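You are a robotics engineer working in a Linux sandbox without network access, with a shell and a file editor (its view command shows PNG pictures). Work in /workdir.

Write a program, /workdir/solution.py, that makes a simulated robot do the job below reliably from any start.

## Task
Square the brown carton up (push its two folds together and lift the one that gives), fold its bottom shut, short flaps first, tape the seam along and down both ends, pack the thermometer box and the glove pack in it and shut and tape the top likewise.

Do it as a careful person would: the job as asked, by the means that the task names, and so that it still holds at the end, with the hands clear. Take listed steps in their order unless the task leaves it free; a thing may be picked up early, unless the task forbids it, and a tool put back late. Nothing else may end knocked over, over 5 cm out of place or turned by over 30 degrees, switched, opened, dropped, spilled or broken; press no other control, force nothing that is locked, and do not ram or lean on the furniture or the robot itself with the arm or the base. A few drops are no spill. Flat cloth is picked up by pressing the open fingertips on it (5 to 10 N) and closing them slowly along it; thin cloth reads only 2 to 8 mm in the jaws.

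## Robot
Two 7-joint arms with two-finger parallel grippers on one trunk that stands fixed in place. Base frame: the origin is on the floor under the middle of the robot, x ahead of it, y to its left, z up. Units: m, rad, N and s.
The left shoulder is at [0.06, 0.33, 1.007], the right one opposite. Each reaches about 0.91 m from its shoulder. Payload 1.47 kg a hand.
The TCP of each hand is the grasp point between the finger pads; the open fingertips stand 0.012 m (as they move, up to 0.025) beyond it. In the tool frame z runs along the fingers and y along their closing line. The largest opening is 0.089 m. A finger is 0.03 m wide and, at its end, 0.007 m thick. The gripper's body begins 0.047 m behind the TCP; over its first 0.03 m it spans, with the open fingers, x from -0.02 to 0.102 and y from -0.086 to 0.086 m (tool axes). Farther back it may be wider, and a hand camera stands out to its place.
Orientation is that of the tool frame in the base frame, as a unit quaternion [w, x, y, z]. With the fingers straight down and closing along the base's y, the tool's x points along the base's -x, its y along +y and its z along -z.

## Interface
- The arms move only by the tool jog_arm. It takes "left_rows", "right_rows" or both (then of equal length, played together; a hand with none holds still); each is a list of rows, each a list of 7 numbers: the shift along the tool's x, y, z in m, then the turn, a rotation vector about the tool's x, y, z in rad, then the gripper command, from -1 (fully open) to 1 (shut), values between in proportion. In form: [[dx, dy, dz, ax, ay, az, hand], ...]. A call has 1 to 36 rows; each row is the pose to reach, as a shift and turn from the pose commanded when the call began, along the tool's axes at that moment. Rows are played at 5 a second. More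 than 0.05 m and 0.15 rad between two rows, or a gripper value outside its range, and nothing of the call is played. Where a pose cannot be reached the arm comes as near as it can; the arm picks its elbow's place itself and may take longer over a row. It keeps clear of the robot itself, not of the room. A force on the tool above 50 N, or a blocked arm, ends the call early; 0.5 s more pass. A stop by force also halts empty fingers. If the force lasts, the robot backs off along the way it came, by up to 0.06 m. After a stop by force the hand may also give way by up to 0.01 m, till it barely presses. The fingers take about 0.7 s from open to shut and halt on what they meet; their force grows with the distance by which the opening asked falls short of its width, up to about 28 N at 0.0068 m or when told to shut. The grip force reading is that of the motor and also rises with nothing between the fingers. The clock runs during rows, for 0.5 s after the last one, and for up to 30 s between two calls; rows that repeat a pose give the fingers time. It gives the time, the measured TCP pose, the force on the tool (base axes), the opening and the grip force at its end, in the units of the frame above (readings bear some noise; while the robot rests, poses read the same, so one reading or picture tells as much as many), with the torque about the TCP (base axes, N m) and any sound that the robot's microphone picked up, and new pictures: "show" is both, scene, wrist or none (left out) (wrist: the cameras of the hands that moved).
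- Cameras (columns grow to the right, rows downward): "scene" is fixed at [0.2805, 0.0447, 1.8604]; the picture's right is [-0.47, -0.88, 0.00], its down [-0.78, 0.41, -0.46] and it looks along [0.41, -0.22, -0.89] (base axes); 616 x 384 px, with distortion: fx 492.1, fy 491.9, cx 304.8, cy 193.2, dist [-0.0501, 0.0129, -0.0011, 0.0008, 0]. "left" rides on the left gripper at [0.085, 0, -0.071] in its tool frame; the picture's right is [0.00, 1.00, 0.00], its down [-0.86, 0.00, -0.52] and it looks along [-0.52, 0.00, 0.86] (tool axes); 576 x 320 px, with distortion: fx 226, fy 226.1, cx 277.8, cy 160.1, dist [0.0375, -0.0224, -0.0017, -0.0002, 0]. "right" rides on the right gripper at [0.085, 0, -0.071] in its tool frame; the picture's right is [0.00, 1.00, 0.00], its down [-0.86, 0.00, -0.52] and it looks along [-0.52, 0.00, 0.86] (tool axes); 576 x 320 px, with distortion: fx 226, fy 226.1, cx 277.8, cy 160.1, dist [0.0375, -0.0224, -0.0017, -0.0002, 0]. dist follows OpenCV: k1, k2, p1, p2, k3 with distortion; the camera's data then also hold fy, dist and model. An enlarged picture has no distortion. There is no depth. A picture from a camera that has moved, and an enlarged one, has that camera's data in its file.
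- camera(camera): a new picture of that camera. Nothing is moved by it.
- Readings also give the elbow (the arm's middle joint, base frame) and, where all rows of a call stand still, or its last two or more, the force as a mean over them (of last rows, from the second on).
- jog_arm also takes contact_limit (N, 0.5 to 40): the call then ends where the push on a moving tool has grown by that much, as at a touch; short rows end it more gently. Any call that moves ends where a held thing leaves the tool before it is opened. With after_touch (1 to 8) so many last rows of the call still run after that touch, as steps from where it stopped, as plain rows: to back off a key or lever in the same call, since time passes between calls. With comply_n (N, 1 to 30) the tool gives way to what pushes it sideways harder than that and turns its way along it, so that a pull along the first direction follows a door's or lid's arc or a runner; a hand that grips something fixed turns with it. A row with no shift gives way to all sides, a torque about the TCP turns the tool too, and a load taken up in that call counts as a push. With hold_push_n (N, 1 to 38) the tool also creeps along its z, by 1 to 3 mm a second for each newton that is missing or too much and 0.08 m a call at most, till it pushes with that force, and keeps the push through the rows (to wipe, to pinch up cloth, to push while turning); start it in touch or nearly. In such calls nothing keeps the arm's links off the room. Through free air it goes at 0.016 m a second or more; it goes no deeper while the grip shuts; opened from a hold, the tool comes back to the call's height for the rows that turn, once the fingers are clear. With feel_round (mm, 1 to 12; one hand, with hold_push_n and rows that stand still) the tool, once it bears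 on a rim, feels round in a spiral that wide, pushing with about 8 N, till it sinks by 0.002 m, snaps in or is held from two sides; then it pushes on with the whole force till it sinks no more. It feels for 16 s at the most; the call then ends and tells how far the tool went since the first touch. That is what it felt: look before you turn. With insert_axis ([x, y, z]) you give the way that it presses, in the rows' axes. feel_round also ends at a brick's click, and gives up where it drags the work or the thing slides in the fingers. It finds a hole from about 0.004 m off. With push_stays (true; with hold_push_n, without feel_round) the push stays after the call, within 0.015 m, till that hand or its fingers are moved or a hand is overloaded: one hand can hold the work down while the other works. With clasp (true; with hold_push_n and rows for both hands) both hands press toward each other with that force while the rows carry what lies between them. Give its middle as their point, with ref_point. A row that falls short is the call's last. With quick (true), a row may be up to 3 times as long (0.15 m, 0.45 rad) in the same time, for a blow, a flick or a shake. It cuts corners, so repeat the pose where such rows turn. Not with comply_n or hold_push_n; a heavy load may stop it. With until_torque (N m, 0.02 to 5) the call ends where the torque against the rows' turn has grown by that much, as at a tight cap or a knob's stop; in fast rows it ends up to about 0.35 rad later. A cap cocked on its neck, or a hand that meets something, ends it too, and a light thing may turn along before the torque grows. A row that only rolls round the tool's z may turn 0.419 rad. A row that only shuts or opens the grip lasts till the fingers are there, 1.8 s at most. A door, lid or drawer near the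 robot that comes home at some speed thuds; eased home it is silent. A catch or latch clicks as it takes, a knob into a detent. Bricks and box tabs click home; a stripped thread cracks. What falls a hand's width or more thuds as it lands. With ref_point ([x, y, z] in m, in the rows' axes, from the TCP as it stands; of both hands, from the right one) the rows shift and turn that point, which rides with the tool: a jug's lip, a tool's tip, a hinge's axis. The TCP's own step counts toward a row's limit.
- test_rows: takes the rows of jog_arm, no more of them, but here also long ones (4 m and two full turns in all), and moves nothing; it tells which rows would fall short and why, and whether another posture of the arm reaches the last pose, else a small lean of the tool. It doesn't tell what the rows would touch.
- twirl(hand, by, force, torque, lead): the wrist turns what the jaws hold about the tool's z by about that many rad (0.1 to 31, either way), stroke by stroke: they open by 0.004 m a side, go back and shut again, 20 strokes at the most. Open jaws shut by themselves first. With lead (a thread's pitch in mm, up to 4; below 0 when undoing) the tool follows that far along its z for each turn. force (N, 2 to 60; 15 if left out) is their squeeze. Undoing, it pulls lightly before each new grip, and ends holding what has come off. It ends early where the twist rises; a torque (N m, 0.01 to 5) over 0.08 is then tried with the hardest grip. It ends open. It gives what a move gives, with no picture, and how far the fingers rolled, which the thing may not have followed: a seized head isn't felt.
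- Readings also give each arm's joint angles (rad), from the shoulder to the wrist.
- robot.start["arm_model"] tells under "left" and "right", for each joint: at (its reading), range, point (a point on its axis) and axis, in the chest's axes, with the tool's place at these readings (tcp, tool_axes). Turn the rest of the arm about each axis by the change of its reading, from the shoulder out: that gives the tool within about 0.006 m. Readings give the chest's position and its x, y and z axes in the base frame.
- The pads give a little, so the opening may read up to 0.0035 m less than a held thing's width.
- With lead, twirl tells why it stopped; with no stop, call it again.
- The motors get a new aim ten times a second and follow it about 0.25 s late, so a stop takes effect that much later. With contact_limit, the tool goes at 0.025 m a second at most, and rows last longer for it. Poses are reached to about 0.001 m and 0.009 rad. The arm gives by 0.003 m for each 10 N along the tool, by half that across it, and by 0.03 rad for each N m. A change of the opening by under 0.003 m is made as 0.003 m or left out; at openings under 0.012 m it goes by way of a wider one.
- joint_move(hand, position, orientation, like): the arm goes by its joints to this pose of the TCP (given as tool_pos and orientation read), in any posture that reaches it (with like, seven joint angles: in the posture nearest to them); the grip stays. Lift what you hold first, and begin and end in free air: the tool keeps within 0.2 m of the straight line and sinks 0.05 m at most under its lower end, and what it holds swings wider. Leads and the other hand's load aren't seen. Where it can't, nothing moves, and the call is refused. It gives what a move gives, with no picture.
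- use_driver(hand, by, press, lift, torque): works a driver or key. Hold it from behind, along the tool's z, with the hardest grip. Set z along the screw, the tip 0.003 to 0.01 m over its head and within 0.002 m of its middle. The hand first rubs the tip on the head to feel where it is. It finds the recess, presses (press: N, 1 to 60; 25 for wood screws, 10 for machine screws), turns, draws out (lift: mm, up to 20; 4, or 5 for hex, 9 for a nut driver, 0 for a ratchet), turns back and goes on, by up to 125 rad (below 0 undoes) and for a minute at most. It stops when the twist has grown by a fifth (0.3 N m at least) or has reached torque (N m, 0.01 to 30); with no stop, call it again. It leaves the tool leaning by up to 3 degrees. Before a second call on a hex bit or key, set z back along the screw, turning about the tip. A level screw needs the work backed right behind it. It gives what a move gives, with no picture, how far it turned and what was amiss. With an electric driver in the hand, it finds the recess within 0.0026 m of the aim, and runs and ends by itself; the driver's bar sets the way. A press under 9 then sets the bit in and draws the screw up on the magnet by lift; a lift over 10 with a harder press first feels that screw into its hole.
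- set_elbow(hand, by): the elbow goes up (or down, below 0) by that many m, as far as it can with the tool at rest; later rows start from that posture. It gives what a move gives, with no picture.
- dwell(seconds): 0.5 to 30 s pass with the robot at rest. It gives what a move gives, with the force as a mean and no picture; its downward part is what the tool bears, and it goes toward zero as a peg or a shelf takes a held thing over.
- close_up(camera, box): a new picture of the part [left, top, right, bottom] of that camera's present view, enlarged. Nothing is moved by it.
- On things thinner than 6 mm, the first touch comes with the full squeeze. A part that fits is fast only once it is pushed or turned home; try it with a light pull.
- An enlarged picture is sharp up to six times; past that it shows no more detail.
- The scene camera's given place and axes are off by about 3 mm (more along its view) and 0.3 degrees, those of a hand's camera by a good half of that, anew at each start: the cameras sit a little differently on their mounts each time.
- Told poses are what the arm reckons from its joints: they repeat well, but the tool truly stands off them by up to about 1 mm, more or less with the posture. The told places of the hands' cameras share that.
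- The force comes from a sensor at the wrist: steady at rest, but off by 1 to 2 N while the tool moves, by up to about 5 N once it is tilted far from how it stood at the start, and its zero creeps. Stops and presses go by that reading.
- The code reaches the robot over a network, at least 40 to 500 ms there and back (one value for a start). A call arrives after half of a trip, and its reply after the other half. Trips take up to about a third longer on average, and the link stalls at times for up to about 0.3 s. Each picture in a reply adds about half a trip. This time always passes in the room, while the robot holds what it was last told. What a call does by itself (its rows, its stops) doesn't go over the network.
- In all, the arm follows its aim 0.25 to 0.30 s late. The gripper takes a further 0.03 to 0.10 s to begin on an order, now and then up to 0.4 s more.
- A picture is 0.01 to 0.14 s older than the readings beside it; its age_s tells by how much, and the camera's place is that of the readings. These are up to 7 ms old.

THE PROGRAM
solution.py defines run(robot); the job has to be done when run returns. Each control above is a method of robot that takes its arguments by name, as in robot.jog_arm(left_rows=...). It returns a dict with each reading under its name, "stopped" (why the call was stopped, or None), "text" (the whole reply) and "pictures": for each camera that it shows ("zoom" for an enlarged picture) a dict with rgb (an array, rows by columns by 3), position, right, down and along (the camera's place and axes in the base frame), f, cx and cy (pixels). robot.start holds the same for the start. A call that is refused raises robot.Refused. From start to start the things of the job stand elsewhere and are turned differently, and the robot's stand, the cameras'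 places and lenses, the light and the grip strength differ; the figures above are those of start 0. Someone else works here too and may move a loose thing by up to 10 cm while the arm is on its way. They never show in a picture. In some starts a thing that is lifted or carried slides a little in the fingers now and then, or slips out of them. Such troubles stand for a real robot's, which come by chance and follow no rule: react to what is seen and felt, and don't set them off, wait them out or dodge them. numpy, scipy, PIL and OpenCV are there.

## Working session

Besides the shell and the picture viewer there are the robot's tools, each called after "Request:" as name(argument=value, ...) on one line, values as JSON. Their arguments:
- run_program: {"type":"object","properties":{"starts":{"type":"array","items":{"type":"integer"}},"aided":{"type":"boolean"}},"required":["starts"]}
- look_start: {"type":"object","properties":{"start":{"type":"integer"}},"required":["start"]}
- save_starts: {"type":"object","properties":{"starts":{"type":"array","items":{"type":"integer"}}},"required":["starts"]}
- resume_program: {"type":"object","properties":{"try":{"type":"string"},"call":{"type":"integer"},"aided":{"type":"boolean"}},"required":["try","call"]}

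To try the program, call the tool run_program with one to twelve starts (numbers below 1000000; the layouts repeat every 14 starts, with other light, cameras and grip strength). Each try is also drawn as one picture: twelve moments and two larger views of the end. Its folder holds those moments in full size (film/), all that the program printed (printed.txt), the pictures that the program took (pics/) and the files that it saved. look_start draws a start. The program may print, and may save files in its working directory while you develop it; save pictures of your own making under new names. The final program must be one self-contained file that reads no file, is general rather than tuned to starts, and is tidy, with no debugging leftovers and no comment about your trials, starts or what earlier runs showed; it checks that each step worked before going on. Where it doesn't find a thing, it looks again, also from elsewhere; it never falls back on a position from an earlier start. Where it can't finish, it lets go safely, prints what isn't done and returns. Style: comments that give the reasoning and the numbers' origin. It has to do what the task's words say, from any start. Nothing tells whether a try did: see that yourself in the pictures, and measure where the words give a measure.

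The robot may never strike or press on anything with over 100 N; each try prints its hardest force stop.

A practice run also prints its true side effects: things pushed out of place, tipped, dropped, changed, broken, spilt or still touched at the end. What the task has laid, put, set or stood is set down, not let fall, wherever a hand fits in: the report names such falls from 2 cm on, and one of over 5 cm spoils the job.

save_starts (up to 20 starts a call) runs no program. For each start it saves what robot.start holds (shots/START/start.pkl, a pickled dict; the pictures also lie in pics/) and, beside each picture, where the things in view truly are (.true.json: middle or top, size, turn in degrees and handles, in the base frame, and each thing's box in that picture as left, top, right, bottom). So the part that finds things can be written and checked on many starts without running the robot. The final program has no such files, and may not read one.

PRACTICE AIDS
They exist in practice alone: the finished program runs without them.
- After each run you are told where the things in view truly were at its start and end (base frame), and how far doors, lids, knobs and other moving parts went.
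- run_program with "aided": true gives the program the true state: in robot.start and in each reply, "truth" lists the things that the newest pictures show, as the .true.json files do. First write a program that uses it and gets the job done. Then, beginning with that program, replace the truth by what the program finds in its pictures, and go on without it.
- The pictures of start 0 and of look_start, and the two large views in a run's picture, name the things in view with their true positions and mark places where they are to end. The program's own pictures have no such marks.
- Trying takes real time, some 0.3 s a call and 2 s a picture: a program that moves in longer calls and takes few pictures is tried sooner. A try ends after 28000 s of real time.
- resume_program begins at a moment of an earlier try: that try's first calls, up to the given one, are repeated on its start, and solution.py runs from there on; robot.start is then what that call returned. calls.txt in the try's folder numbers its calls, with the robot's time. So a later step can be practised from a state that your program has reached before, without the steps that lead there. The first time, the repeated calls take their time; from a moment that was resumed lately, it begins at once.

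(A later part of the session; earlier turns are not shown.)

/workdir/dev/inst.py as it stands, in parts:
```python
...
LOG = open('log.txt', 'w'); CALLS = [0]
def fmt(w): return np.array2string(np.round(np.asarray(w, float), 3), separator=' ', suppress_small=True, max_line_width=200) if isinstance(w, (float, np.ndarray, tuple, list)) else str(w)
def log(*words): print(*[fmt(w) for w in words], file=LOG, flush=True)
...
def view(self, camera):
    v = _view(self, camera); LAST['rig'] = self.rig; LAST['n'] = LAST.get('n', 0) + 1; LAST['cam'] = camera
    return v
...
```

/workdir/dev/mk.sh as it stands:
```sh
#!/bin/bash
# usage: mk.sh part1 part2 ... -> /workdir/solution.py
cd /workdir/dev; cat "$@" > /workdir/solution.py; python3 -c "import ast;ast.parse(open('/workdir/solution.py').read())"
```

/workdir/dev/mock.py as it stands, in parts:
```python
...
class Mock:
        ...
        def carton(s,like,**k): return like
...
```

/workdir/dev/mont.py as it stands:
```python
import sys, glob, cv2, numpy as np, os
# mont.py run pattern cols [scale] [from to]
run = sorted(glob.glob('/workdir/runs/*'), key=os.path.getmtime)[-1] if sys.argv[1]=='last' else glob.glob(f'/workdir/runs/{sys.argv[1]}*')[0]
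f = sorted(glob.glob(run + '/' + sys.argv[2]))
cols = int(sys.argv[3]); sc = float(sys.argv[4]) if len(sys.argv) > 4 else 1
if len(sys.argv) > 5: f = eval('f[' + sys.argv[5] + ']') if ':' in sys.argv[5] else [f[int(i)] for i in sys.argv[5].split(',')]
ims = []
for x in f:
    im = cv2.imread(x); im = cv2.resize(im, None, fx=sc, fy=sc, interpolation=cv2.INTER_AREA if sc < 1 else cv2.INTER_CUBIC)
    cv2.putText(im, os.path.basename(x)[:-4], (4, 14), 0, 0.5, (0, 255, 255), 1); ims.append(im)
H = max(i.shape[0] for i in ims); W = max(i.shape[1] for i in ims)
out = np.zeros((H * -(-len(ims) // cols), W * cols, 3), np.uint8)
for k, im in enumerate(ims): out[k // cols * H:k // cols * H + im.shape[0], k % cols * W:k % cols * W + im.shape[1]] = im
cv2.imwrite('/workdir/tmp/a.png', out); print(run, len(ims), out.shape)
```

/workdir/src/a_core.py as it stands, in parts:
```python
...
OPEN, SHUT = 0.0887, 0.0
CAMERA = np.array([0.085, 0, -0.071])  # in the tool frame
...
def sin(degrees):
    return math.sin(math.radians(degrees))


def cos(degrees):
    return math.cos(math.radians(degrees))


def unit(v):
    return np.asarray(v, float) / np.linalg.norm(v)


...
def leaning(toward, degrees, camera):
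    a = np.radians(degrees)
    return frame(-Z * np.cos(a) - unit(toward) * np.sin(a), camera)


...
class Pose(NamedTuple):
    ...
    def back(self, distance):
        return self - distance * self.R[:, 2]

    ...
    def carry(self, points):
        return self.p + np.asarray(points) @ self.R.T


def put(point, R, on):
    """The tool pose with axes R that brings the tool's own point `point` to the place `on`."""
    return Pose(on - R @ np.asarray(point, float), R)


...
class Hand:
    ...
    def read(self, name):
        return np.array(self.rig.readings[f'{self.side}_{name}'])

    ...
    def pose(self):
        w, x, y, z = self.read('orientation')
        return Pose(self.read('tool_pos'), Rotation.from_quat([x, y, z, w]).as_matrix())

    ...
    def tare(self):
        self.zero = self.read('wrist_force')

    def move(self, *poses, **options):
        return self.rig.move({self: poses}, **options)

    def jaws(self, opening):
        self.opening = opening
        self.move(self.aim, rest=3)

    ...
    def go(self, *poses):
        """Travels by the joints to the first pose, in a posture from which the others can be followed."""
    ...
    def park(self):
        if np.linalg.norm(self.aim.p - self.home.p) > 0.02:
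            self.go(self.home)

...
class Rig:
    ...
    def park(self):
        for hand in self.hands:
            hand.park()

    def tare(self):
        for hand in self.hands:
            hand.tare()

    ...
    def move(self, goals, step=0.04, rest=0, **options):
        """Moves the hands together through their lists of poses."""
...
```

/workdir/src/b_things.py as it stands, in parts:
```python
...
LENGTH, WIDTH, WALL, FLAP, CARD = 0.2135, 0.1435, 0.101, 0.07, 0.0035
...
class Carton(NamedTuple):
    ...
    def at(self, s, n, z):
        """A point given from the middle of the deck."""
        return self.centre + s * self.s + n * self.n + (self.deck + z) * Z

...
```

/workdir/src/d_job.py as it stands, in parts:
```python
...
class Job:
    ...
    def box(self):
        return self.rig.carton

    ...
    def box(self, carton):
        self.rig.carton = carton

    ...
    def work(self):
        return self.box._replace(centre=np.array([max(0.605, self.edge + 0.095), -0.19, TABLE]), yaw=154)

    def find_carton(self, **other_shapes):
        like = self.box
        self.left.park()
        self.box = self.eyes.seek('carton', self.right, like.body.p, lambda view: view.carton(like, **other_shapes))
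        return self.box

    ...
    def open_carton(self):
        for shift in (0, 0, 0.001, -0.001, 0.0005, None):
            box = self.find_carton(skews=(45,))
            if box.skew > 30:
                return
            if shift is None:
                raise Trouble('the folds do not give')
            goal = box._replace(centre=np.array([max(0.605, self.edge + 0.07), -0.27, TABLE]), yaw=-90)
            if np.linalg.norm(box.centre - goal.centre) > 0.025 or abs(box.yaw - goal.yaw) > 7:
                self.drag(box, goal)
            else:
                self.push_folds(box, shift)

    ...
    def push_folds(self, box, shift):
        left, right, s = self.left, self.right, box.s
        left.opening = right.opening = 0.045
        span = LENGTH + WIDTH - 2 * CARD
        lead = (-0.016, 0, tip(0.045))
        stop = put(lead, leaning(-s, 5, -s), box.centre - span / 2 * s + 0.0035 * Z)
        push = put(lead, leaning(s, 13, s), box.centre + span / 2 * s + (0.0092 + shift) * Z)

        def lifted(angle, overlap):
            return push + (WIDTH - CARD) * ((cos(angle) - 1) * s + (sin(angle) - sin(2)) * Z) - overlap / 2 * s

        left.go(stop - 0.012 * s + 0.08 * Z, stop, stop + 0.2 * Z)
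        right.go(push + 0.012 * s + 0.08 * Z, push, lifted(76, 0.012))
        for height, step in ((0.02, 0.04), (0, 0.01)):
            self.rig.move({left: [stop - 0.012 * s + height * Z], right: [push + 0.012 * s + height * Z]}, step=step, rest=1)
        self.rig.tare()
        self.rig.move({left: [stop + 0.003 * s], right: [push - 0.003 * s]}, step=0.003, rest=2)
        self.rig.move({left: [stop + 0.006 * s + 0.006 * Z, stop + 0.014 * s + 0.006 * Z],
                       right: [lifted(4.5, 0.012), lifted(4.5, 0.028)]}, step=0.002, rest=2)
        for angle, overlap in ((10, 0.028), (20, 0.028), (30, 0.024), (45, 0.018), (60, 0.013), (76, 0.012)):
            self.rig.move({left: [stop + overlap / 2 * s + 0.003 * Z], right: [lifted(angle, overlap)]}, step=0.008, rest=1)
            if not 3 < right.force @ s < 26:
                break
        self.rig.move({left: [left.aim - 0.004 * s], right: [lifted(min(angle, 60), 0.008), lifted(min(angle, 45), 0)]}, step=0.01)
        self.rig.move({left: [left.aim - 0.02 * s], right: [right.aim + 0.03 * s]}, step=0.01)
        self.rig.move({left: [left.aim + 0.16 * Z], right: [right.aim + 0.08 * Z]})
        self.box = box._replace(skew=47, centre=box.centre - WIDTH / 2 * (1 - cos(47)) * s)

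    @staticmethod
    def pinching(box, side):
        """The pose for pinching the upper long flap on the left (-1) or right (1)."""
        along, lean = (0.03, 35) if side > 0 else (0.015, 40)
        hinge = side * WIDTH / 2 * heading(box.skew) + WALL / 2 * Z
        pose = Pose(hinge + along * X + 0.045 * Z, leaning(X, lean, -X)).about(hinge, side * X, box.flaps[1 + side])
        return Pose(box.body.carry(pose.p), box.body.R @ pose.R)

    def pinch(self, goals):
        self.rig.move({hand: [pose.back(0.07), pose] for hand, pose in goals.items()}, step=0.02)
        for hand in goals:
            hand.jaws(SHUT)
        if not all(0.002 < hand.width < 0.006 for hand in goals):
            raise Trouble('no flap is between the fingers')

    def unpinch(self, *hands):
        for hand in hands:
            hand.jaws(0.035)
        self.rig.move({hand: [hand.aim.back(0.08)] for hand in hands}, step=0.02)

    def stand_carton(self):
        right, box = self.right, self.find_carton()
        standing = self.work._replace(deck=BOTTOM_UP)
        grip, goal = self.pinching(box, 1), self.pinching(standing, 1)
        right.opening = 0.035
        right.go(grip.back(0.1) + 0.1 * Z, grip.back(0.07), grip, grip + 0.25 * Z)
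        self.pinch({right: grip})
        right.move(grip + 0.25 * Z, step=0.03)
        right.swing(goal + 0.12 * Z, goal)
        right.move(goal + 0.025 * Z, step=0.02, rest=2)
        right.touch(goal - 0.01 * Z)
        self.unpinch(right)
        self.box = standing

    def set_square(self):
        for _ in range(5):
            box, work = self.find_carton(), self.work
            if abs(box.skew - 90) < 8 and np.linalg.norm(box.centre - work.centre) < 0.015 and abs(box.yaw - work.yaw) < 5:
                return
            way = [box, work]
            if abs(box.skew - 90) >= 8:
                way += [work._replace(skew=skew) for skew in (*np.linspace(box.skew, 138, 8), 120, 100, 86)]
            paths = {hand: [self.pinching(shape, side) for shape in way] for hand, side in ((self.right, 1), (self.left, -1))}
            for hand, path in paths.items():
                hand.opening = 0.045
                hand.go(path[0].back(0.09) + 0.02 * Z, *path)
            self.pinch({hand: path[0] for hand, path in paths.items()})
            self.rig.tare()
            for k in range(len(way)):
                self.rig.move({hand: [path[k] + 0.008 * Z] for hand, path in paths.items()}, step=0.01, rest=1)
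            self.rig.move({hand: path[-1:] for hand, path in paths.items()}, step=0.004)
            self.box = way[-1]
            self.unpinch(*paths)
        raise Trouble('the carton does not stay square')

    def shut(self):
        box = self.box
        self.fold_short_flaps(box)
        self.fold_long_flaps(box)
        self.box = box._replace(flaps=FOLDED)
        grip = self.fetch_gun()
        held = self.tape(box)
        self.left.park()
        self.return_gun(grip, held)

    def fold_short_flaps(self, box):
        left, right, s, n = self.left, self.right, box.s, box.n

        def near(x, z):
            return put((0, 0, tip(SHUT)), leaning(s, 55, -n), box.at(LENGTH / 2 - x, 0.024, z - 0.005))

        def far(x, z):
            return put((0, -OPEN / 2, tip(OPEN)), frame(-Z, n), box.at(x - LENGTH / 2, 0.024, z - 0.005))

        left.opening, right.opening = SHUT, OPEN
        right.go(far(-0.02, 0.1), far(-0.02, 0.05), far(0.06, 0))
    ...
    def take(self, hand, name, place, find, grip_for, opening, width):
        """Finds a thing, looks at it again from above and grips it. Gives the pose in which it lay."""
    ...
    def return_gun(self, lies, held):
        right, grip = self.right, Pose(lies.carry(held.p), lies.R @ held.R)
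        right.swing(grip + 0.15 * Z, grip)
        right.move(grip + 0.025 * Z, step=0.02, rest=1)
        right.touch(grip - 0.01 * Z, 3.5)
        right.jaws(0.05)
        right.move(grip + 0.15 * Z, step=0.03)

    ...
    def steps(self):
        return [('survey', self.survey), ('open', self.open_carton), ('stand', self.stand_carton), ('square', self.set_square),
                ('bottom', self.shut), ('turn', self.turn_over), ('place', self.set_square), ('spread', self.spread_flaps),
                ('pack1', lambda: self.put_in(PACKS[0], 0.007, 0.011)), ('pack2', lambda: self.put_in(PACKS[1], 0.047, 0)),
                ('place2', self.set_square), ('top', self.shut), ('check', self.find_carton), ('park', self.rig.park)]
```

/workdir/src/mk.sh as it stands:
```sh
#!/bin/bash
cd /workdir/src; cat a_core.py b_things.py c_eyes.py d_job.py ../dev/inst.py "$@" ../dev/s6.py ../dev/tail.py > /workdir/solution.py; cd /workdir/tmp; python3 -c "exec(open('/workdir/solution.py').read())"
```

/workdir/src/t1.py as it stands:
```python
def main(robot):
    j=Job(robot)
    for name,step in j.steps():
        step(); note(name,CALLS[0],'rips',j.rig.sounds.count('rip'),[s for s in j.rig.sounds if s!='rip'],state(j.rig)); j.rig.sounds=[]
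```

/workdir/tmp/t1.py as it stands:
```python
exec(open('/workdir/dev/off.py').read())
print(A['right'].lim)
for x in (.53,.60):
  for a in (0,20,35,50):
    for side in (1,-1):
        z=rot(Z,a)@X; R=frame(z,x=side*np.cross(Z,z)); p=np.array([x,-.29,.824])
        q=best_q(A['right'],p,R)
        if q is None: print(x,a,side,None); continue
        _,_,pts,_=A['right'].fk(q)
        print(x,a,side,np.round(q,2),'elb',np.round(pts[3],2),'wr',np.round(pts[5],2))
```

```bash
cd /workdir; cat runs/049_start4/log.txt | cut -c1-170; python3 dev/mont.py last 'pics/*.png' 3 0.8 3:
```

```text
1 survey:720 [0,0,0]89 [0,0,0]89 sk2 C[ 0.69  -0.216  0.726] y-87 t0  
2 survey:721 [0,0,0]89 [0,0,-1]89 sk2 C[ 0.69  -0.216  0.726] y-87 t0  
3 SEE 1 right table_edge 0.488 q [9. 9. 9.]
NOTE survey 3 rips 0 [] sk2 C[ 0.69  -0.216  0.726] y-87 t0
4 find_carton:715 [0,0,0]89 [0,0,0]89 sk2 C[ 0.69  -0.216  0.726] y-87 t0  
5 SEE 2 right carton [ 0.691 -0.215] y-87.4 sk2 [0, 0, 0, 0] | sk2 C[ 0.69  -0.216  0.726] y-87 t0 q [0.26 0.97 0.  ]
6 drag:739 [0,0,0]89 [0,0,0]89 sk2 C[ 0.69  -0.216  0.726] y-87 t0  
7 drag:740 [0,0,0]89 [0,0,0]89 sk2 C[ 0.69  -0.216  0.726] y-87 t0  
8 drag:742 [0,0,0]89 [0,-2,4]89 sk2 C[ 0.69  -0.216  0.726] y-87 t0  
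9 drag:742 [0,0,0]89 [0,-3,9]89 sk2 C[ 0.692 -0.216  0.726] y-87 t0  
10 drag:742 [0,0,0]89 [0,-4,10]89 sk2 C[ 0.692 -0.216  0.726] y-87 t0  
11 drag:742 [0,0,0]89 [0,-4,12]89 sk2 C[ 0.692 -0.216  0.726] y-87 t0  
12 drag:743 [0,0,0]89 [-2,3,9]90 sk2 C[ 0.616 -0.261  0.726] y-89 t0  
13 find_carton:715 [0,0,0]89 [0,0,0]89 sk2 C[ 0.614 -0.262  0.726] y-89 t0  
14 find_carton:715 [0,0,0]89 [0,0,0]89 sk2 C[ 0.614 -0.262  0.726] y-89 t0  
15 SEE 3 right carton [ 0.614 -0.266] y-89.5 sk3 [0, 0, 0, 0] | sk2 C[ 0.614 -0.262  0.726] y-89 t0 q [0.21 0.97 0.  ]
16 push_folds:757 [0,0,0]45 [0,0,0]89 sk2 C[ 0.614 -0.262  0.726] y-89 t0  
17 push_folds:757 [0,0,0]45 [0,0,0]89 sk2 C[ 0.614 -0.262  0.726] y-89 t0  
18 push_folds:758 [0,1,0]45 [0,0,0]45 sk2 C[ 0.614 -0.262  0.726] y-89 t0  
19 push_folds:758 [0,0,0]45 [-1,0,0]45 sk2 C[ 0.614 -0.262  0.726] y-89 t0  
20 push_folds:760 [0,1,0]45 [-1,0,0]45 sk2 C[ 0.614 -0.262  0.726] y-89 t0  
21 push_folds:760 [0,0,0]45 [-1,0,1]45 sk2 C[ 0.614 -0.262  0.726] y-89 t0  
22 push_folds:762 [-3,0,0]45 [3,0,-1]45 sk2 C[ 0.614 -0.266  0.726] y-90 t0  
23 push_folds:763 [-14,-1,-1]45 [15,0,0]45 sk6 C[ 0.616 -0.266  0.73 ] y-90 t0  
24 push_folds:766 [-15,-1,1]45 [14,1,1]45 sk11 C[ 0.615 -0.266  0.737] y-90 t0  
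25 push_folds:766 [-15,-1,1]45 [14,0,2]45 sk22 C[ 0.616 -0.262  0.75 ] y-90 t0  
26 push_folds:766 [-12,0,-1]45 [11,0,3]45 sk32 C[ 0.616 -0.256  0.761] y-90 t0  
27 push_folds:766 [-8,0,-2]45 [8,0,4]45 sk48 C[ 0.615 -0.246  0.776] y-89 t0  
28 push_folds:766 [-5,0,-2]45 [4,1,3]45 sk63 C[ 0.614 -0.232  0.786] y-89 t0  
29 push_folds:766 [-9,0,-2]45 [10,0,0]45 sk78 C[ 0.615 -0.218  0.792] y-90 t0  
30 push_folds:769 [-2,0,-1]44 [2,0,1]45 sk46 C[ 0.614 -0.247  0.775] y-90 t1  
31 push_folds:770 [0,0,0]45 [0,0,0]45 sk29 C[ 0.613 -0.258  0.758] y-89 t0  
32 push_folds:771 [-1,0,-1]44 [0,0,-1]45 sk29 C[ 0.613 -0.258  0.758] y-89 t0  
33 find_carton:714 [-1,0,0]45 [0,0,0]45 sk29 C[ 0.613 -0.258  0.758] y-89 t0  
34 find_carton:715 [0,0,0]45 [0,0,0]89 sk29 C[ 0.613 -0.258  0.758] y-89 t0  
35 find_carton:715 [0,0,0]45 [0,1,-1]89 sk29 C[ 0.613 -0.258  0.758] y-89 t0  
36 SEE 4 right carton [ 0.613 -0.254] y-90.1 sk31 [0, 0, 1, 1] | sk29 C[ 0.613 -0.258  0.758] y-89 t0 q [0.41 0.96 0.05]
NOTE open 36 rips 0 [] sk29 C[ 0.613 -0.258  0.758] y-89 t0
37 find_carton:715 [0,0,-1]45 [1,1,0]89 sk29 C[ 0.613 -0.258  0.758] y-89 t0  
38 SEE 5 right carton [ 0.613 -0.255] y-90.0 sk31 [0, 0, 2, 1] | sk29 C[ 0.613 -0.258  0.758] y-89 t0 q [0.39 0.96 0.05]
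39 stand_carton:799 [0,0,0]45 [1,1,0]36 sk29 C[ 0.613 -0.258  0.758] y-89 t0  
40 stand_carton:799 [0,0,0]45 [-1,-3,-1]36 sk29 C[ 0.613 -0.258  0.758] y-89 t0  
41 pinch:783 [0,0,0]45 [-1,-3,-2]36 sk27 C[ 0.618 -0.256  0.756] y-88 t0  
42 pinch:785 [0,0,0]45 [-1,-3,-1]4 bB2 sk30 C[ 0.617 -0.258  0.759] y-87 t0  
43 stand_carton:801 [0,0,0]45 [-1,-3,-2]4 bB2 sk40 C[ 0.617 -0.266  0.998] y-87 t0  
44 stand_carton:802 [0,0,0]45 [1,0,-2]4 bB-2 sk36 C[ 0.6   -0.184  0.954] y154 t86  
45 stand_carton:803 [0,0,0]45 [1,0,-3]4 bB-2 sk36 C[ 0.6   -0.184  0.858] y154 t86  
46 stand_carton:804 [-1,0,0]45 [0,0,-1]4 sk34 C[ 0.601 -0.184  0.844] y154 t88  STOP stopped in row 8 (right hand): the force on the to
47 unpinch:791 [0,0,0]45 [0,0,-2]35 sk34 C[ 0.602 -0.192  0.841] y149 t90  
48 unpinch:792 [0,0,0]45 [1,0,-2]35 sk34 C[ 0.602 -0.192  0.841] y149 t90  
NOTE stand 48 rips 0 [] sk34 C[ 0.602 -0.192  0.841] y149 t90
49 find_carton:715 [0,0,0]45 [-1,0,-2]89 sk34 C[ 0.602 -0.192  0.841] y149 t90  
50 find_carton:715 [0,0,0]45 [-1,0,0]89 sk34 C[ 0.602 -0.192  0.841] y149 t90  
51 SEE 6 right carton [ 0.604 -0.193] y149.8 sk33 [-1, -3, -1, 1] | sk34 C[ 0.602 -0.192  0.841] y149 t90 q [0.2  0.89 0.05]
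52 set_square:819 [0,0,0]45 [-1,0,-1]45 sk34 C[ 0.602 -0.192  0.841] y149 t90  
53 set_square:819 [0,0,0]45 [0,0,-2]45 sk34 C[ 0.602 -0.192  0.841] y149 t90  
54 set_square:819 [0,0,-1]45 [-1,0,-2]45 sk34 C[ 0.602 -0.192  0.841] y149 t90  
55 pinch:783 [0,-1,-3]44 [-1,0,1]45 sk36 C[ 0.612 -0.189  0.841] y148 t90  STOP stopped in row 6 (right hand): the force on the to
NOTE STOP stopped in row 6 (right hand): the force on the tool passed its limit at 50 N (the readings are from after the stop); the commanded pose is now the measured one
/workdir/runs/049_start4 6 (512, 1383, 3)
```

View /workdir/tmp/a.png

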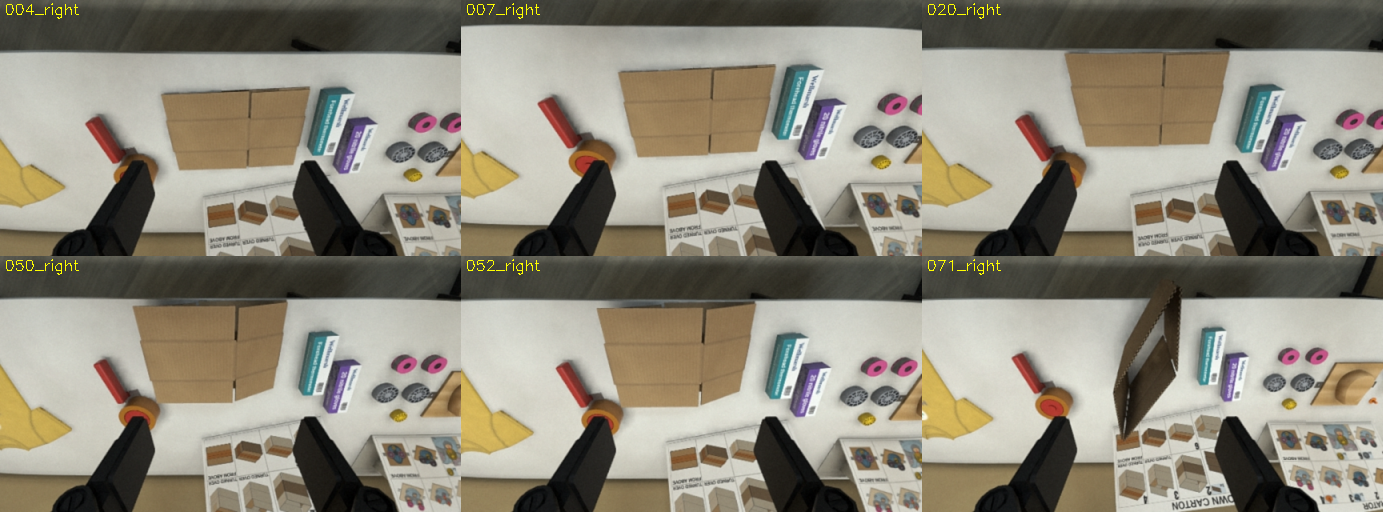

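```bash
cd /workdir; python3 - <<'E'
s=open('src/d_job.py').read()
s=s.replace("""        for angle, overlap in ((10, 0.028), (20, 0.028), (30, 0.024), (45, 0.018), (60, 0.013), (76, 0.012)):
            self.rig.move({left: [stop + overlap / 2 * s + 0.003 * Z], right: [lifted(angle, overlap)]}, step=0.008, rest=1)
            if not 3 < right.force @ s < 26:
                break
""","""        for angle, overlap, lean in ((10, 0.028, 5), (20, 0.028, 5), (30, 0.024, 5), (45, 0.018, 5), (60, 0.014, 10), (74, 0.013, 17), (86, 0.013, 17)):
            self.rig.move({left: [put(lead, leaning(-s, lean, -s), stop.carry(lead) + overlap / 2 * s + 0.003 * Z)],
                           right: [lifted(angle, overlap)]}, step=0.008, rest=1)
            if not 1.5 < right.force @ s < 26:
                break
        self.rig.take(self.rig.robot.dwell(seconds=8))
""")
s=s.replace("push, lifted(76, 0.012))","push, lifted(86, 0.012))").replace("lifted(min(angle, 45), 0)]","lifted(min(angle, 40), 0)]").replace("skew=47, centre=box.centre - WIDTH / 2 * (1 - cos(47))","skew=40, centre=box.centre - WIDTH / 2 * (1 - cos(40))").replace("if box.skew > 30:","if box.skew > 25:")
s=s.replace("""    def pinching(box, side):
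        \"\"\"The pose for pinching the upper long flap on the left (-1) or right (1).\"\"\"
        along, lean = (0.03, 35) if side > 0 else (0.015, 40)
""","""    def pinching(box, side, along):
        \"\"\"The pose for pinching the upper long flap on the left (-1) or right (1).\"\"\"
        lean = 35 if side > 0 else 40
""")
s=s.replace("self.pinching(box, 1), self.pinching(standing, 1)","self.pinching(box, 1, 0.01), self.pinching(standing, 1, 0.01)").replace("right.opening = 0.035\n        right.go(grip.back","right.opening = 0.03\n        right.go(grip.back")
s=s.replace("""            if abs(box.skew - 90) >= 8:
                way += [work._replace(skew=skew) for skew in (*np.linspace(box.skew, 138, 8), 120, 100, 86)]
            paths = {hand: [self.pinching(shape, side) for shape in way] for hand, side in ((self.right, 1), (self.left, -1))}
            for hand, path in paths.items():
                hand.opening = 0.045
""","""            grips, peak = ((0.01, -0.045), 110) if box.skew < 55 else ((0.035, 0.015), 138)
            if abs(box.skew - 90) >= 8:
                way += [work._replace(skew=skew) for skew in (*np.linspace(box.skew, peak, 8), peak - 20, peak - 46)]
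            paths = {hand: [self.pinching(shape, side, along) for shape in way] for hand, side, along in zip((self.right, self.left), (1, -1), grips)}
            for hand, path in paths.items():
                hand.opening = 0.032
""")
s=s.replace("""        self.rig.move({hand: [pose.back(0.07), pose] for hand, pose in goals.items()}, step=0.02)
""","""        self.rig.move({hand: [pose.back(0.07)] for hand, pose in goals.items()}, step=0.02)
        self.rig.move({hand: [pose] for hand, pose in goals.items()}, step=0.007)
""").replace("hand.jaws(0.035)","hand.jaws(0.025)")
open('src/d_job.py','w').write(s)
E
cd src; ./mk.sh t1.py
```

```text
(no output)
```

Request:
run_program(starts=[4], aided=true)

```text
start 4: the program ran to its end; ended at 487 s after 194 calls; force stops 0; side effects: none; picture: runs/050_start4/film.png
truly, at the start (base frame, m): brown carton middle [0.687, -0.147, 0.722], turned -87.0 degrees; thermometer box middle [0.649, 0.009, 0.74], turned 4.0 degrees; brown carton inside top [0.642, -0.149, 0.793], turned -87.0 degrees; glove pack middle [0.721, 0.098, 0.739], turned 6.0 degrees; pleated filter middle [0.65, 0.25, 0.731], turned 180.0 degrees; brown carton front bottom flap middle [0.601, -0.151, 0.722], turned to 0.0 degrees (shut 90.0, open 0.0); brown carton left bottom flap middle [0.603, -0.116, 0.728], turned to 0.0 degrees (shut 90.0, open 0.0); brown carton back bottom flap middle [0.607, -0.291, 0.731], turned to 0.0 degrees (shut 90.0, open 0.0); pleated filter middle [0.65, 0.335, 0.731], turned 180.0 degrees; filter cover middle [0.745, 0.243, 0.732], turned 180.0 degrees; brown carton left wall middle [0.685, -0.112, 0.728], turned to 2.0 degrees (shut 90.0, open 0.0); brown carton back wall middle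 [0.694, -0.286, 0.731], turned to 178.0 degrees (shut 90.0, open 0.0); filter cover middle [0.745, 0.335, 0.732], turned 180.0 degrees
truly, at the end (base frame, m): brown carton middle [0.63, -0.11, 0.841], turned 159.0 degrees; thermometer box middle [0.649, 0.009, 0.74], turned 4.0 degrees; brown carton inside top [0.604, -0.177, 0.886], turned 159.0 degrees; glove pack middle [0.721, 0.098, 0.739], turned 6.0 degrees; red tape gun middle [0.784, -0.516, 0.749], turned 11.0 degrees; brown carton left wall middle [0.7, -0.215, 0.841], turned to 87.3 degrees (shut 90.0, open 0.0); brown carton left bottom flap middle [0.668, -0.2, 0.888], turned to 89.9 degrees (shut 90.0, open 0.0); brown carton back wall middle [0.572, -0.241, 0.841], turned to 92.7 degrees (shut 90.0, open 0.0); brown carton left top flap middle [0.7, -0.215, 0.759], turned to 0.0 degrees (shut 90.0, open 0.0); brown carton back bottom flap middle [0.585, -0.208, 0.892], turned to 90.1 degrees (shut 90.0, open 0.0); brown carton back top flap middle [0.572, -0.241, 0.755], turned to 0.4 degrees (shut 90.0, open 0.0); brown carton front bottom flap middle [0.617, -0.143, 0.892], turned to 90.3 degrees (shut 90.0, open 0.0); brown carton right bottom flap middle [0.534, -0.151, 0.888], turned to 89.9 degrees (shut 90.0, open 0.0)
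truly, parts that move: brown carton front bottom flap turns from 90 (shut) to 0 (open) degrees: 0 at the start, 0 to 90.3 on the way, 90.3 at the end; brown carton left bottom flap turns from 90 (shut) to 0 (open) degrees: 0 at the start, 0 to 93.5 on the way, 89.9 at the end; brown carton back bottom flap turns from 90 (shut) to 0 (open) degrees: 0 at the start, -3.7 to 90.3 on the way, 90.1 at the end; brown carton left wall turns from 90 (shut) to 0 (open) degrees: 2 at the start, 2 to 135 on the way, 87.3 at the end; brown carton back wall turns from 90 (shut) to 0 (open) degrees: 178 at the start, 45 to 178 on the way, 92.7 at the end; brown carton back top flap turns from 90 (shut) to 0 (open) degrees: 0 at the start, -2.9 to 1.5 on the way, 0.4 at the end; brown carton front top flap turns from 90 (shut) to 0 (open) degrees: 0 at the start, -1.7 to 2.5 on the way, 0 at the end; brown carton left top flap turns from 90 (shut) to 0 (open) degrees: 0 at the start, 0 to 0 on the way, 0 at the end
survey 3 rips 0 [] sk2 C[ 0.69  -0.216  0.726] y-87 t0
open 37 rips 0 [] sk40 C[ 0.613 -0.254  0.769] y-90 t0
stand 50 rips 0 [] sk46 C[ 0.6   -0.184  0.841] y154 t90
square 111 rips 0 [] sk86 C[ 0.597 -0.184  0.841] y155 t90
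EXC ValueError("could not convert string to float: 'snap'") [('run', 1128), ('main', 1123), ('note', 1073), ('log', 1072), ('fmt', 1071)]
```

```bash
cd /workdir; sed -i "s/if isinstance(w, (float, np.ndarray, tuple, list)) else str(w)/if isinstance(w, (float, np.ndarray, tuple, list)) and np.asarray(w).dtype.kind in 'fi' else str(w)/" dev/inst.py; cat > dev/lg.sh <<'E'
#!/bin/bash
# lg.sh run from to [grep]  : compact log
d=$(ls -d /workdir/runs/$1* | head -1); [ "$1" = last ] && d=$(ls -dt /workdir/runs/* | head -1)
awk -v a=${2:-0} -v b=${3:-9999} '($1+0>=a && $1+0<=b && $1!="NOTE")' $d/log.txt | grep -E "${4:-.}" | sed -E 's/ +/ /g; s/\[ /[/g; s/0\.([0-9])/.\1/g; s/ t(0|90|180)\b//; s/fold_//; s/_flaps//; s/_carton//; s/(rip,? ?)/r/g; s/stopped in row//' | python3 -c "
import sys,re
last=None
for l in sys.stdin:
    l=l.rstrip(); m=re.match(r'(\d+ \S+ \S+ \S+ )(.* y-?\d+(?: t\d+)?)(.*)',l)
    if m and ' SEE ' not in l:
        toks=re.findall(r'[CF]\[.*?\]|\S+',m.group(2)); new=[t for t in toks if last is None or t not in last]; last=toks
        l=m.group(1)+' '.join(new)+m.group(3)
    print(l[:190])
"
E
chmod +x dev/lg.sh; dev/lg.sh last 27 37; dev/lg.sh last 51 200
```

```text
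27 push_folds:766 [-5,1,-2]45 [4,-1,3]45 sk64 C[.614 -.236 .788] y-89 t1
28 push_folds:766 [-6,-1,3]45 [2,0,3]45 sk80 C[.614 -.219 .796] y-90 t2
29 push_folds:766 [-8,-3,4]45 [9,0,1]45 sk90 C[.614 -.208 .798]
30 push_folds:770 [-8,-2,4]45 [8,0,1]45 sk93 C[.614 -.211 .798]
31 push_folds:771 [0,-1,3]45 [1,0,2]45 sk40 C[.613 -.254 .77 ]
32 push_folds:772 [2,0,4]45 [0,0,0]45 C[.613 -.254 .769]
33 push_folds:773 [0,0,-1]45 [0,0,0]45 
34 find:714 [0,0,-1]45 [0,0,0]45 
35 find:715 [0,0,-1]45 [0,0,0]89 
36 find:715 [0,0,-1]45 [0,0,-1]89 
37 SEE 4 right carton [.613 -.253] y-9.2 sk43 [0, 1, 1, 1] | sk40 C[.613 -.254 .769] y-90 q [.36 .96 .05]
51 find:715 [0,0,-1]45 [0,0,-2]89 sk46 C[.6 -.184 .841] y154
52 find:715 [0,0,-1]45 [0,0,0]89 
53 SEE 6 right carton [.608 -.186] y154.2 sk46 [1, -4, -1, 3] | sk46 C[.6 -.184 .841] y154 q [.28 .92 .1 ]
54 set_square:823 [0,0,-1]45 [0,0,0]32 
55 set_square:823 [0,0,-1]45 [0,0,-1]32 
56 set_square:823 [0,0,0]32 [0,0,-2]32 
57 set_square:823 [0,0,-1]32 [0,1,-2]32 
58 pinch:785 [0,0,-1]32 [0,0,-2]32 
59 pinch:786 [0,-1,2]32 [0,1,-2]32 C[.601 -.184 .841] y153
60 pinch:788 [-1,-1,2]32 [1,2,-1]4 fB2 sk45 C[.602 -.182 .841] y154
61 pinch:788 [-1,-1,2]4 [1,1,-1]4 
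62 set_square:827 [0,0,-3]4 [0,0,-2]4 bB-2 fB2 C[.602 -.183 .849] t89
63 set_square:827 [0,0,-3]4 [0,0,-2]4 C[.599 -.188 .849]
64 set_square:827 [0,-1,-3]4 [0,0,-1]4 
65 set_square:827 [-1,0,-3]4 [0,0,-2]4 sk54 C[.598 -.188 .849]
66 set_square:827 [0,0,-3]4 [0,0,-1]4 sk64 C[.599 -.188 .849]
67 set_square:827 [0,0,-3]4 [0,-1,-1]4 sk73 C[.6 -.188 .849]
68 set_square:827 [-1,0,-3]4 [1,0,-1]4 sk82
69 set_square:827 [-1,0,-3]4 [1,-1,-1]4 sk92 C[.599 -.188 .849]
70 set_square:827 [-1,2,-3]4 [1,-2,-2]4 sk101
71 set_square:827 [-1,1,-3]4 [1,-2,-1]4 sk110 C[.6 -.188 .848]
72 set_square:827 [0,0,-3]4 [0,-1,-1]4 fB2 sk90 C[.6 -.188 .849]
73 set_square:827 [0,0,-3]4 [0,0,-2]4 sk64 C[.599 -.188 .849]
74 set_square:828 [-1,1,0]4 [0,0,1]4 fT2 C[.6 -.188 .842]
75 unpinch:794 [-1,1,0]4 [0,-1,0]25 C[.599 -.186 .842]
76 unpinch:794 [0,1,0]25 [0,-1,0]25 C[.598 -.186 .841]
77 unpinch:795 [0,1,-3]25 [0,-1,0]25 C[.596 -.185 .841]
78 find:714 [0,0,-3]25 [0,-1,0]25 
79 find:714 [0,0,-3]25 [-1,-1,0]25 
80 find:715 [0,0,-3]25 [0,-1,0]89 
81 find:715 [0,1,-3]25 [0,-1,1]89 
82 SEE 7 right carton [.599 -.186] y154.8 sk62 [1, -3, -3, 2] | sk64 C[.596 -.185 .841] y154 q [.28 .92 .11]
83 set_square:823 [1,1,-3]25 [-1,-1,1]32 
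84 set_square:823 [0,1,-3]25 [-1,-1,0]32 
85 set_square:823 [0,1,-3]32 [-1,-1,0]32 
86 set_square:823 [1,1,-3]32 [0,-1,0]32 
87 pinch:785 [1,0,-3]32 [0,-1,0]32 
88 pinch:786 [1,0,0]32 [0,-1,0]32 sk63 C[.597 -.186 .841]
89 pinch:788 [0,0,0]32 [0,0,0]4 bB-2 fT2 C[.598 -.184 .841] y155
90 pinch:788 [0,0,0]4 [0,0,0]4 bB-3 sk62
91 set_square:827 [0,0,-3]4 [0,0,-1]4 bB-4 fB2 sk63 C[.597 -.184 .848] t89
92 set_square:827 [0,-1,-3]4 [0,0,-2]4 bB-3 C[.604 -.189 .848] y154
93 set_square:827 [-1,-1,-2]4 [0,1,-1]4 C[.604 -.189 .849]
94 set_square:827 [0,-1,-4]4 [0,1,-1]4 sk74 C[.604 -.188 .849]
95 set_square:827 [0,0,-3]4 [0,1,-2]4 sk85 C[.604 -.19 .849]
96 set_square:827 [-1,1,-3]4 [1,-1,0]4 sk96
97 set_square:827 [-1,2,-3]4 [1,-2,-1]4 sk107 C[.604 -.189 .849]
98 set_square:827 [-2,3,-3]4 [2,-3,-1]4 sk118 C[.603 -.188 .849]
99 set_square:827 [-3,2,-3]4 [3,-3,-1]4 sk128 C[.604 -.189 .849]
100 set_square:827 [-8,0,-3]4 [8,0,0]4 bB-2 sk135 C[.606 -.186 .848] y156 t91
101 set_square:827 [-1,2,-3]4 [1,-3,-1]4 bB-3 sk120 C[.605 -.19 .849] y154
102 set_square:827 [0,1,-3]4 [-1,-1,-1]4 bB-4 fB2 sk93 C[.604 -.19 .848] t89
103 set_square:828 [-1,1,0]4 [0,0,1]4 bB-3 C[.605 -.189 .842]
104 unpinch:794 [-1,1,0]4 [-1,0,0]25 fT2 sk87 C[.598 -.186 .842]
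105 unpinch:794 [-1,0,0]25 [-1,0,0]25 sk86 C[.597 -.185 .841]
106 unpinch:795 [0,0,-3]25 [-1,-1,0]25 C[.597 -.184 .841] y155
107 find:714 [0,0,-3]25 [-1,-1,0]25 
108 find:714 [0,1,-4]25 [-1,-1,0]25 
109 find:715 [0,0,-3]25 [-1,-1,0]89 
110 find:715 [0,0,-3]25 [-1,-1,1]89 
111 SEE 8 right carton [.599 -.182] y155.7 sk84 [3, -3, -2, 2] | sk86 C[.597 -.184 .841] y155 q [.26 .92 .05]
112 short:853 [0,1,-3]25 [-1,-1,1]89 
113 short:854 [0,1,-3]0 [-1,-1,1]89 
114 short:854 [0,0,-3]0 [-1,-1,1]89 
115 short:855 [0,0,-3]0 [-1,0,1]89 
116 short:857 [2,1,4]0 [-3,0,5]89 lB36 rB38 sk87
117 short:859 [-2,2,8]0 [-2,0,4]89 fT2 rB84
118 short:860 [-1,1,4]0 [-2,-1,4]89 lB93 rB93 sk88 C[.596 -.184 .841] y154
119 short:861 [0,0,0]0 [-1,0,5]89 rB92 C[.595 -.184 .841]
120 long:879 [0,0,0]40 [-1,0,5]89 
121 long:879 [0,0,0]40 [-1,0,4]89 rB93 C[.594 -.184 .841]
122 pinch:785 [0,0,0]40 [-1,0,4]89 
123 pinch:786 [0,0,0]40 [-1,0,4]89 
124 pinch:788 [1,2,0]4 [-1,0,4]89 fB2 sk87 C[.596 -.181 .841] y155
125 long:881 [2,2,1]4 [-1,-2,4]89 bT-3 fB68 lB94 C[.597 -.18 .842] t91
126 long:882 [0,1,2]4 [0,0,0]89 bT-2 lB89 rB87 C[.599 -.177 .843] y156
127 long:884 [0,1,3]4 [1,0,0]0 C[.599 -.178 .843]
128 long:886 [1,-4,2]4 [1,5,8]0 bB70 bT-2 rB89 sk88 C[.601 -.174 .841] y157
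129 long:888 [0,-4,0]4 [0,5,8]0 fB40 lB88 C[.601 -.175 .841]
130 long:889 [0,0,0]25 [0,2,8]0 bT-2 fB38 fT2 sk87 C[.601 -.173 .841]
131 long:890 [0,0,0]25 [-1,2,7]0 
132 long:893 [0,0,0]40 [0,2,8]0 
133 long:893 [0,0,0]40 [0,2,8]0 
134 long:893 [0,0,0]40 [0,2,8]0 
135 long:893 [0,0,0]40 [-1,1,8]0 bT-3 C[.602 -.173 .841]
136 long:894 [0,0,0]40 [-1,1,8]0 
137 long:896 [1,-2,8]41 [-1,2,4]0 bB78 fB80 lB89 C[.601 -.174 .841]
138 long:897 [1,-1,8]40 [-1,0,3]0 bB82 fB84 lB90 rB90
139 long:897 [0,-1,9]40 [-1,0,2]0 bB85 fB87 C[.601 -.175 .841]
140 long:897 [1,-1,10]41 [0,0,0]0 bB88 fB90 C[.601 -.176 .841]
141 long:897 [2,-1,12]41 [0,0,0]0 bB89 C[.6 -.176 .841]
142 long:897 [1,-1,13]41 [0,0,0]0 
143 long:898 [1,-1,13]41 [0,0,0]0 
144 take:902 [1,-1,13]41 [0,0,0]89 
145 take:902 [1,-1,13]41 [-1,0,0]89 bB90
146 SEE 9 right gun [.693 -.551 .749] y11.1 | [[.693 -.552 .749]] 11. q [.16 .96 0. ]
147 take:906 [0,0,12]41 [-1,0,-1]60 
148 take:906 [3,-1,14]41 [0,0,-1]60 C[.6 -.177 .841]
149 SEE 10 right gun [.694 -.553 .749] y11.4 | [[.693 -.552 .749]] 11. q [.13 .99 0. ]
150 take:915 [2,-1,13]41 [1,0,-1]60 
151 take:916 [1,-1,13]41 [1,0,-1]60 
152 take:917 [1,0,13]41 [0,0,1]22 
153 fetch_gun:927 [1,-1,13]41 [1,0,-5]22 
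154 tape:951 [2,-1,14]41 [1,-1,-5]22 
155 SEE 11 right held_gun [.002 .001 0. ] rot-1.0 q [.05 1. 0. ]
156 tape:955 [0,0,13]41 [1,0,-4]22 
157 tape:956 [1,-1,13]41 [1,0,-4]22 
158 tape:958 [1,-1,13]41 [0,0,0]22 
159 tape:958 [1,-1,13]41 [-3,1,0]22 
160 tape:958 [1,-1,13]41 [-4,0,0]22 
161 tape:958 [1,-1,13]41 [-5,0,0]22  r
162 tape:958 [1,-1,13]41 [-5,0,0]22 
163 tape:960 [2,-1,13]41 [-5,0,0]22 C[.6 -.177 .842] r
164 tape:961 [1,-1,13]41 [0,0,0]22 C[.6 -.177 .841]
165 tape:962 [1,-1,13]41 [0,0,2]22 
166 tape:962 [1,-1,13]41 [-1,0,9]22  r
167 tape:964 [1,-1,13]41 [-1,0,8]22  rr
168 tape:967 [0,0,0]40 [-1,0,8]22 
169 tape:969 [0,0,0]0 [-1,0,9]22 
170 tape:970 [0,1,0]0 [-1,0,9]22 
171 tape:971 [0,0,0]0 [-1,0,9]22 
172 tape:973 [0,0,3]0 [-1,0,9]22 
173 tape:974 [5,-1,10]0 [-1,0,8]22 
174 tape:974 [6,-2,14]0 [-1,0,8]22 
175 tape:974 [8,-2,16]0 [-1,0,8]22 
176 tape:976 [6,0,16]0 [0,0,8]22 fT-2 C[.6 -.178 .841] rrrrr
177 tape:976 [6,-1,16]0 [1,0,5]22  r
178 tape:977 [6,0,16]0 [0,0,-1]22 
179 tape:979 [5,0,16]0 [0,0,0]22 
180 tape:979 [5,0,16]0 [1,0,0]22 
181 tape:979 [2,0,15]0 [3,0,0]22 C[.602 -.178 .841]
182 tape:979 [0,0,14]0 [5,0,0]22 C[.603 -.178 .841] y158 r
183 tape:979 [-1,0,14]0 [5,0,0]22 C[.604 -.178 .841]
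184 tape:981 [-1,0,14]0 [5,0,1]22  r
185 tape:982 [-2,0,14]0 [5,0,1]22 C[.605 -.178 .841] snap
186 tape:983 [-2,0,13]0 [0,0,0]22 
187 tape:984 [-1,0,14]0 [0,0,1]22 
188 tape:985 [0,0,0]0 [0,-1,1]22 C[.601 -.176 .841] y159
189 shut:840 [0,0,0]0 [0,0,1]22 
190 return_gun:932 [0,0,0]0 [0,0,0]22 
191 return_gun:933 [0,0,0]0 [-1,0,0]22 
192 return_gun:934 [0,0,0]0 [-1,0,2]22  STOP  11 (right hand): the force on the t
193 return_gun:935 [0,0,0]0 [-1,-1,4]50 
194 return_gun:936 [0,0,0]0 [-1,0,4]50 ls: cannot access '/workdir/runs/last*': No such file or directory
ls: cannot access '/workdir/runs/last*': No such file or directory
```

```bash
cd /workdir; sed -i 's/^d=.*/d=$(ls -d \/workdir\/runs\/$1* 2>\/dev\/null | head -1); [ "$1" = last ] \&\& d=$(ls -dt \/workdir\/runs\/* | head -1)/; s/s\/0\\\.(\[0-9\])\/\.\\1\/g/s\/([^0-9])0\\.([0-9])\/\\1.\\2\/g/' dev/lg.sh; ls runs/050_start4 runs/050_start4/film; grep -E '^(16[0-7]|17[67]) ' runs/050_start4/log.txt | sed 's/.*t90//'; sed -n '160,167p' runs/050_start4/calls.txt
```

```text
runs/050_start4:
calls.txt
film
film.png
log.txt
looks.pkl
pics
printed.txt
solution.py

runs/050_start4/film:
00_0s.png
01_26s.png
02_50s.png
03_81s.png
04_106s.png
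05_141s.png
06_170s.png
07_216s.png
08_275s.png
09_344s.png
10_408s.png
11_487s.png
  
 rip 
  
 rip 
  
  
 rip 
 rip, rip 
 rip, rip, rip, rip, rip 
 rip 
160 394.9 s jog_arm
161 396.4 s jog_arm
162 398.0 s jog_arm
163 401.6 s jog_arm
164 405.0 s jog_arm
165 406.7 s jog_arm
166 408.4 s jog_arm
167 411.7 s jog_arm
```

View /workdir/runs/050_start4/film.png

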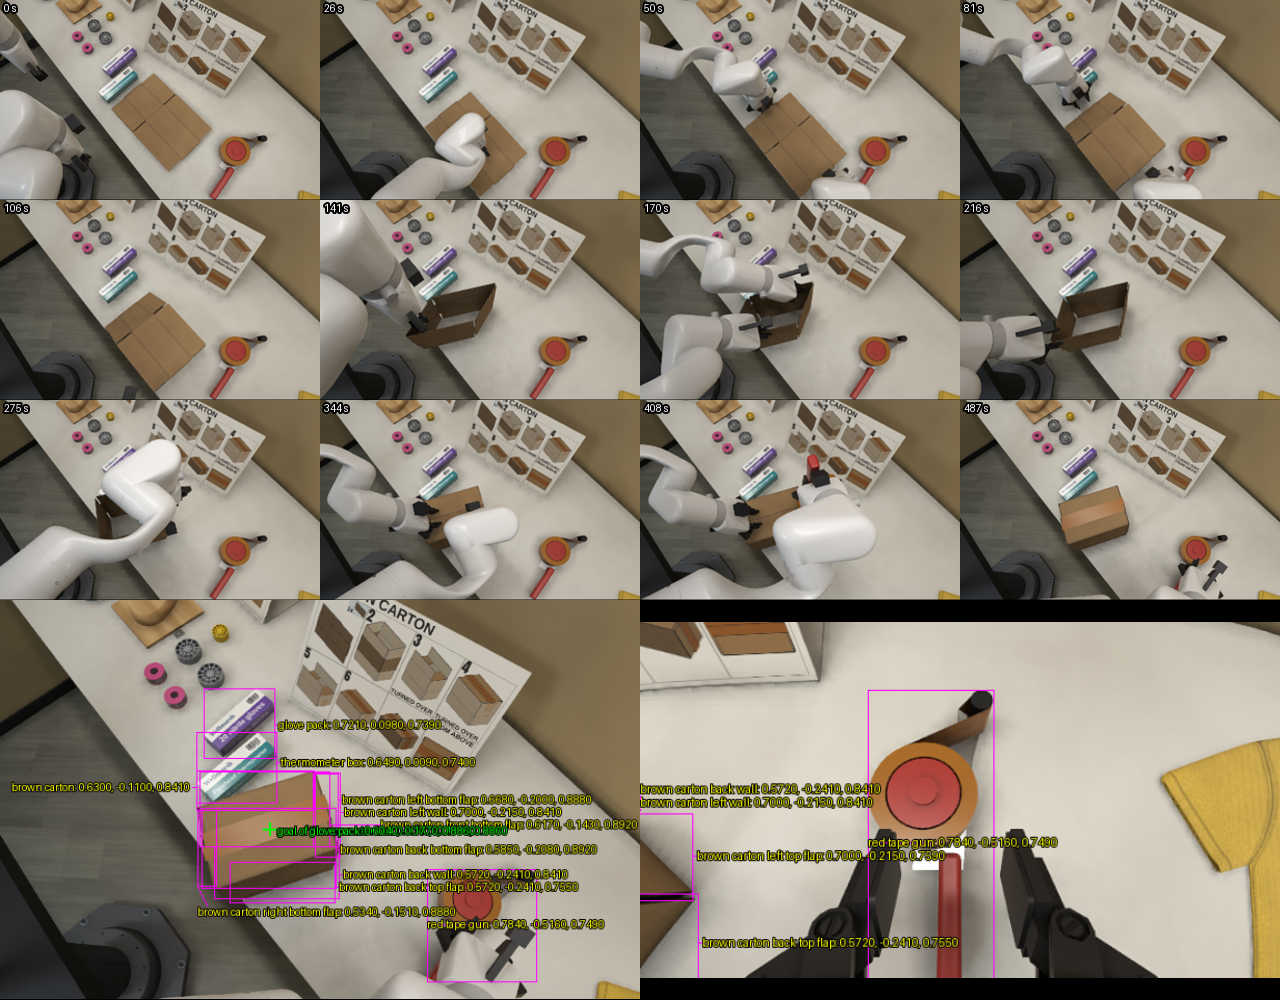

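```bash
cd /workdir; python3 - <<'E'
s=open('src/d_job.py').read()
s=s.replace("        self.rig.take(self.rig.robot.dwell(seconds=8))\n","")
s=s.replace("""        self.return_gun(grip, held)
""","""        self.return_gun(grip, held)
        self.inspect()

    def inspect(self):
        box = self.find_carton()
        for hand, end, side in ((self.right, -1, unit(0.9 * box.n - box.s)), (self.left, 1, box.s)):
            eye = box.at(end * LENGTH / 2, 0, -0.02) + 0.25 * (sin(40) * side + cos(40) * Z)
            hand.opening = OPEN
            hand.go(put(CAMERA, leaning(side, 12, side), eye))
            self.eyes.view(hand.side).carton(box)
            hand.park()
""")
s=s.replace("('check', self.find_carton), ","").replace("np.linspace(box.skew, peak, 8)","np.linspace(box.skew, peak, 5)[1:]").replace("0.015), 138)","0.015), 137)")
s=s.replace("""            self.rig.tare()
            for k in range(len(way)):
                self.rig.move({hand: [path[k] + 0.008 * Z] for hand, path in paths.items()}, step=0.01, rest=1)
""","""            self.rig.move({hand: [pose + 0.008 * Z for pose in path] for hand, path in paths.items()}, step=0.008, rest=1)
""").replace("(*np.linspace(box.skew, peak, 5)[1:], peak - 20, peak - 46)","(*np.linspace(box.skew, peak, 8), peak, *np.linspace(peak, peak - 48, 5))")
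open('src/d_job.py','w').write(s)
E
cd src; ./mk.sh t1.py
```

```text
(no output)
```

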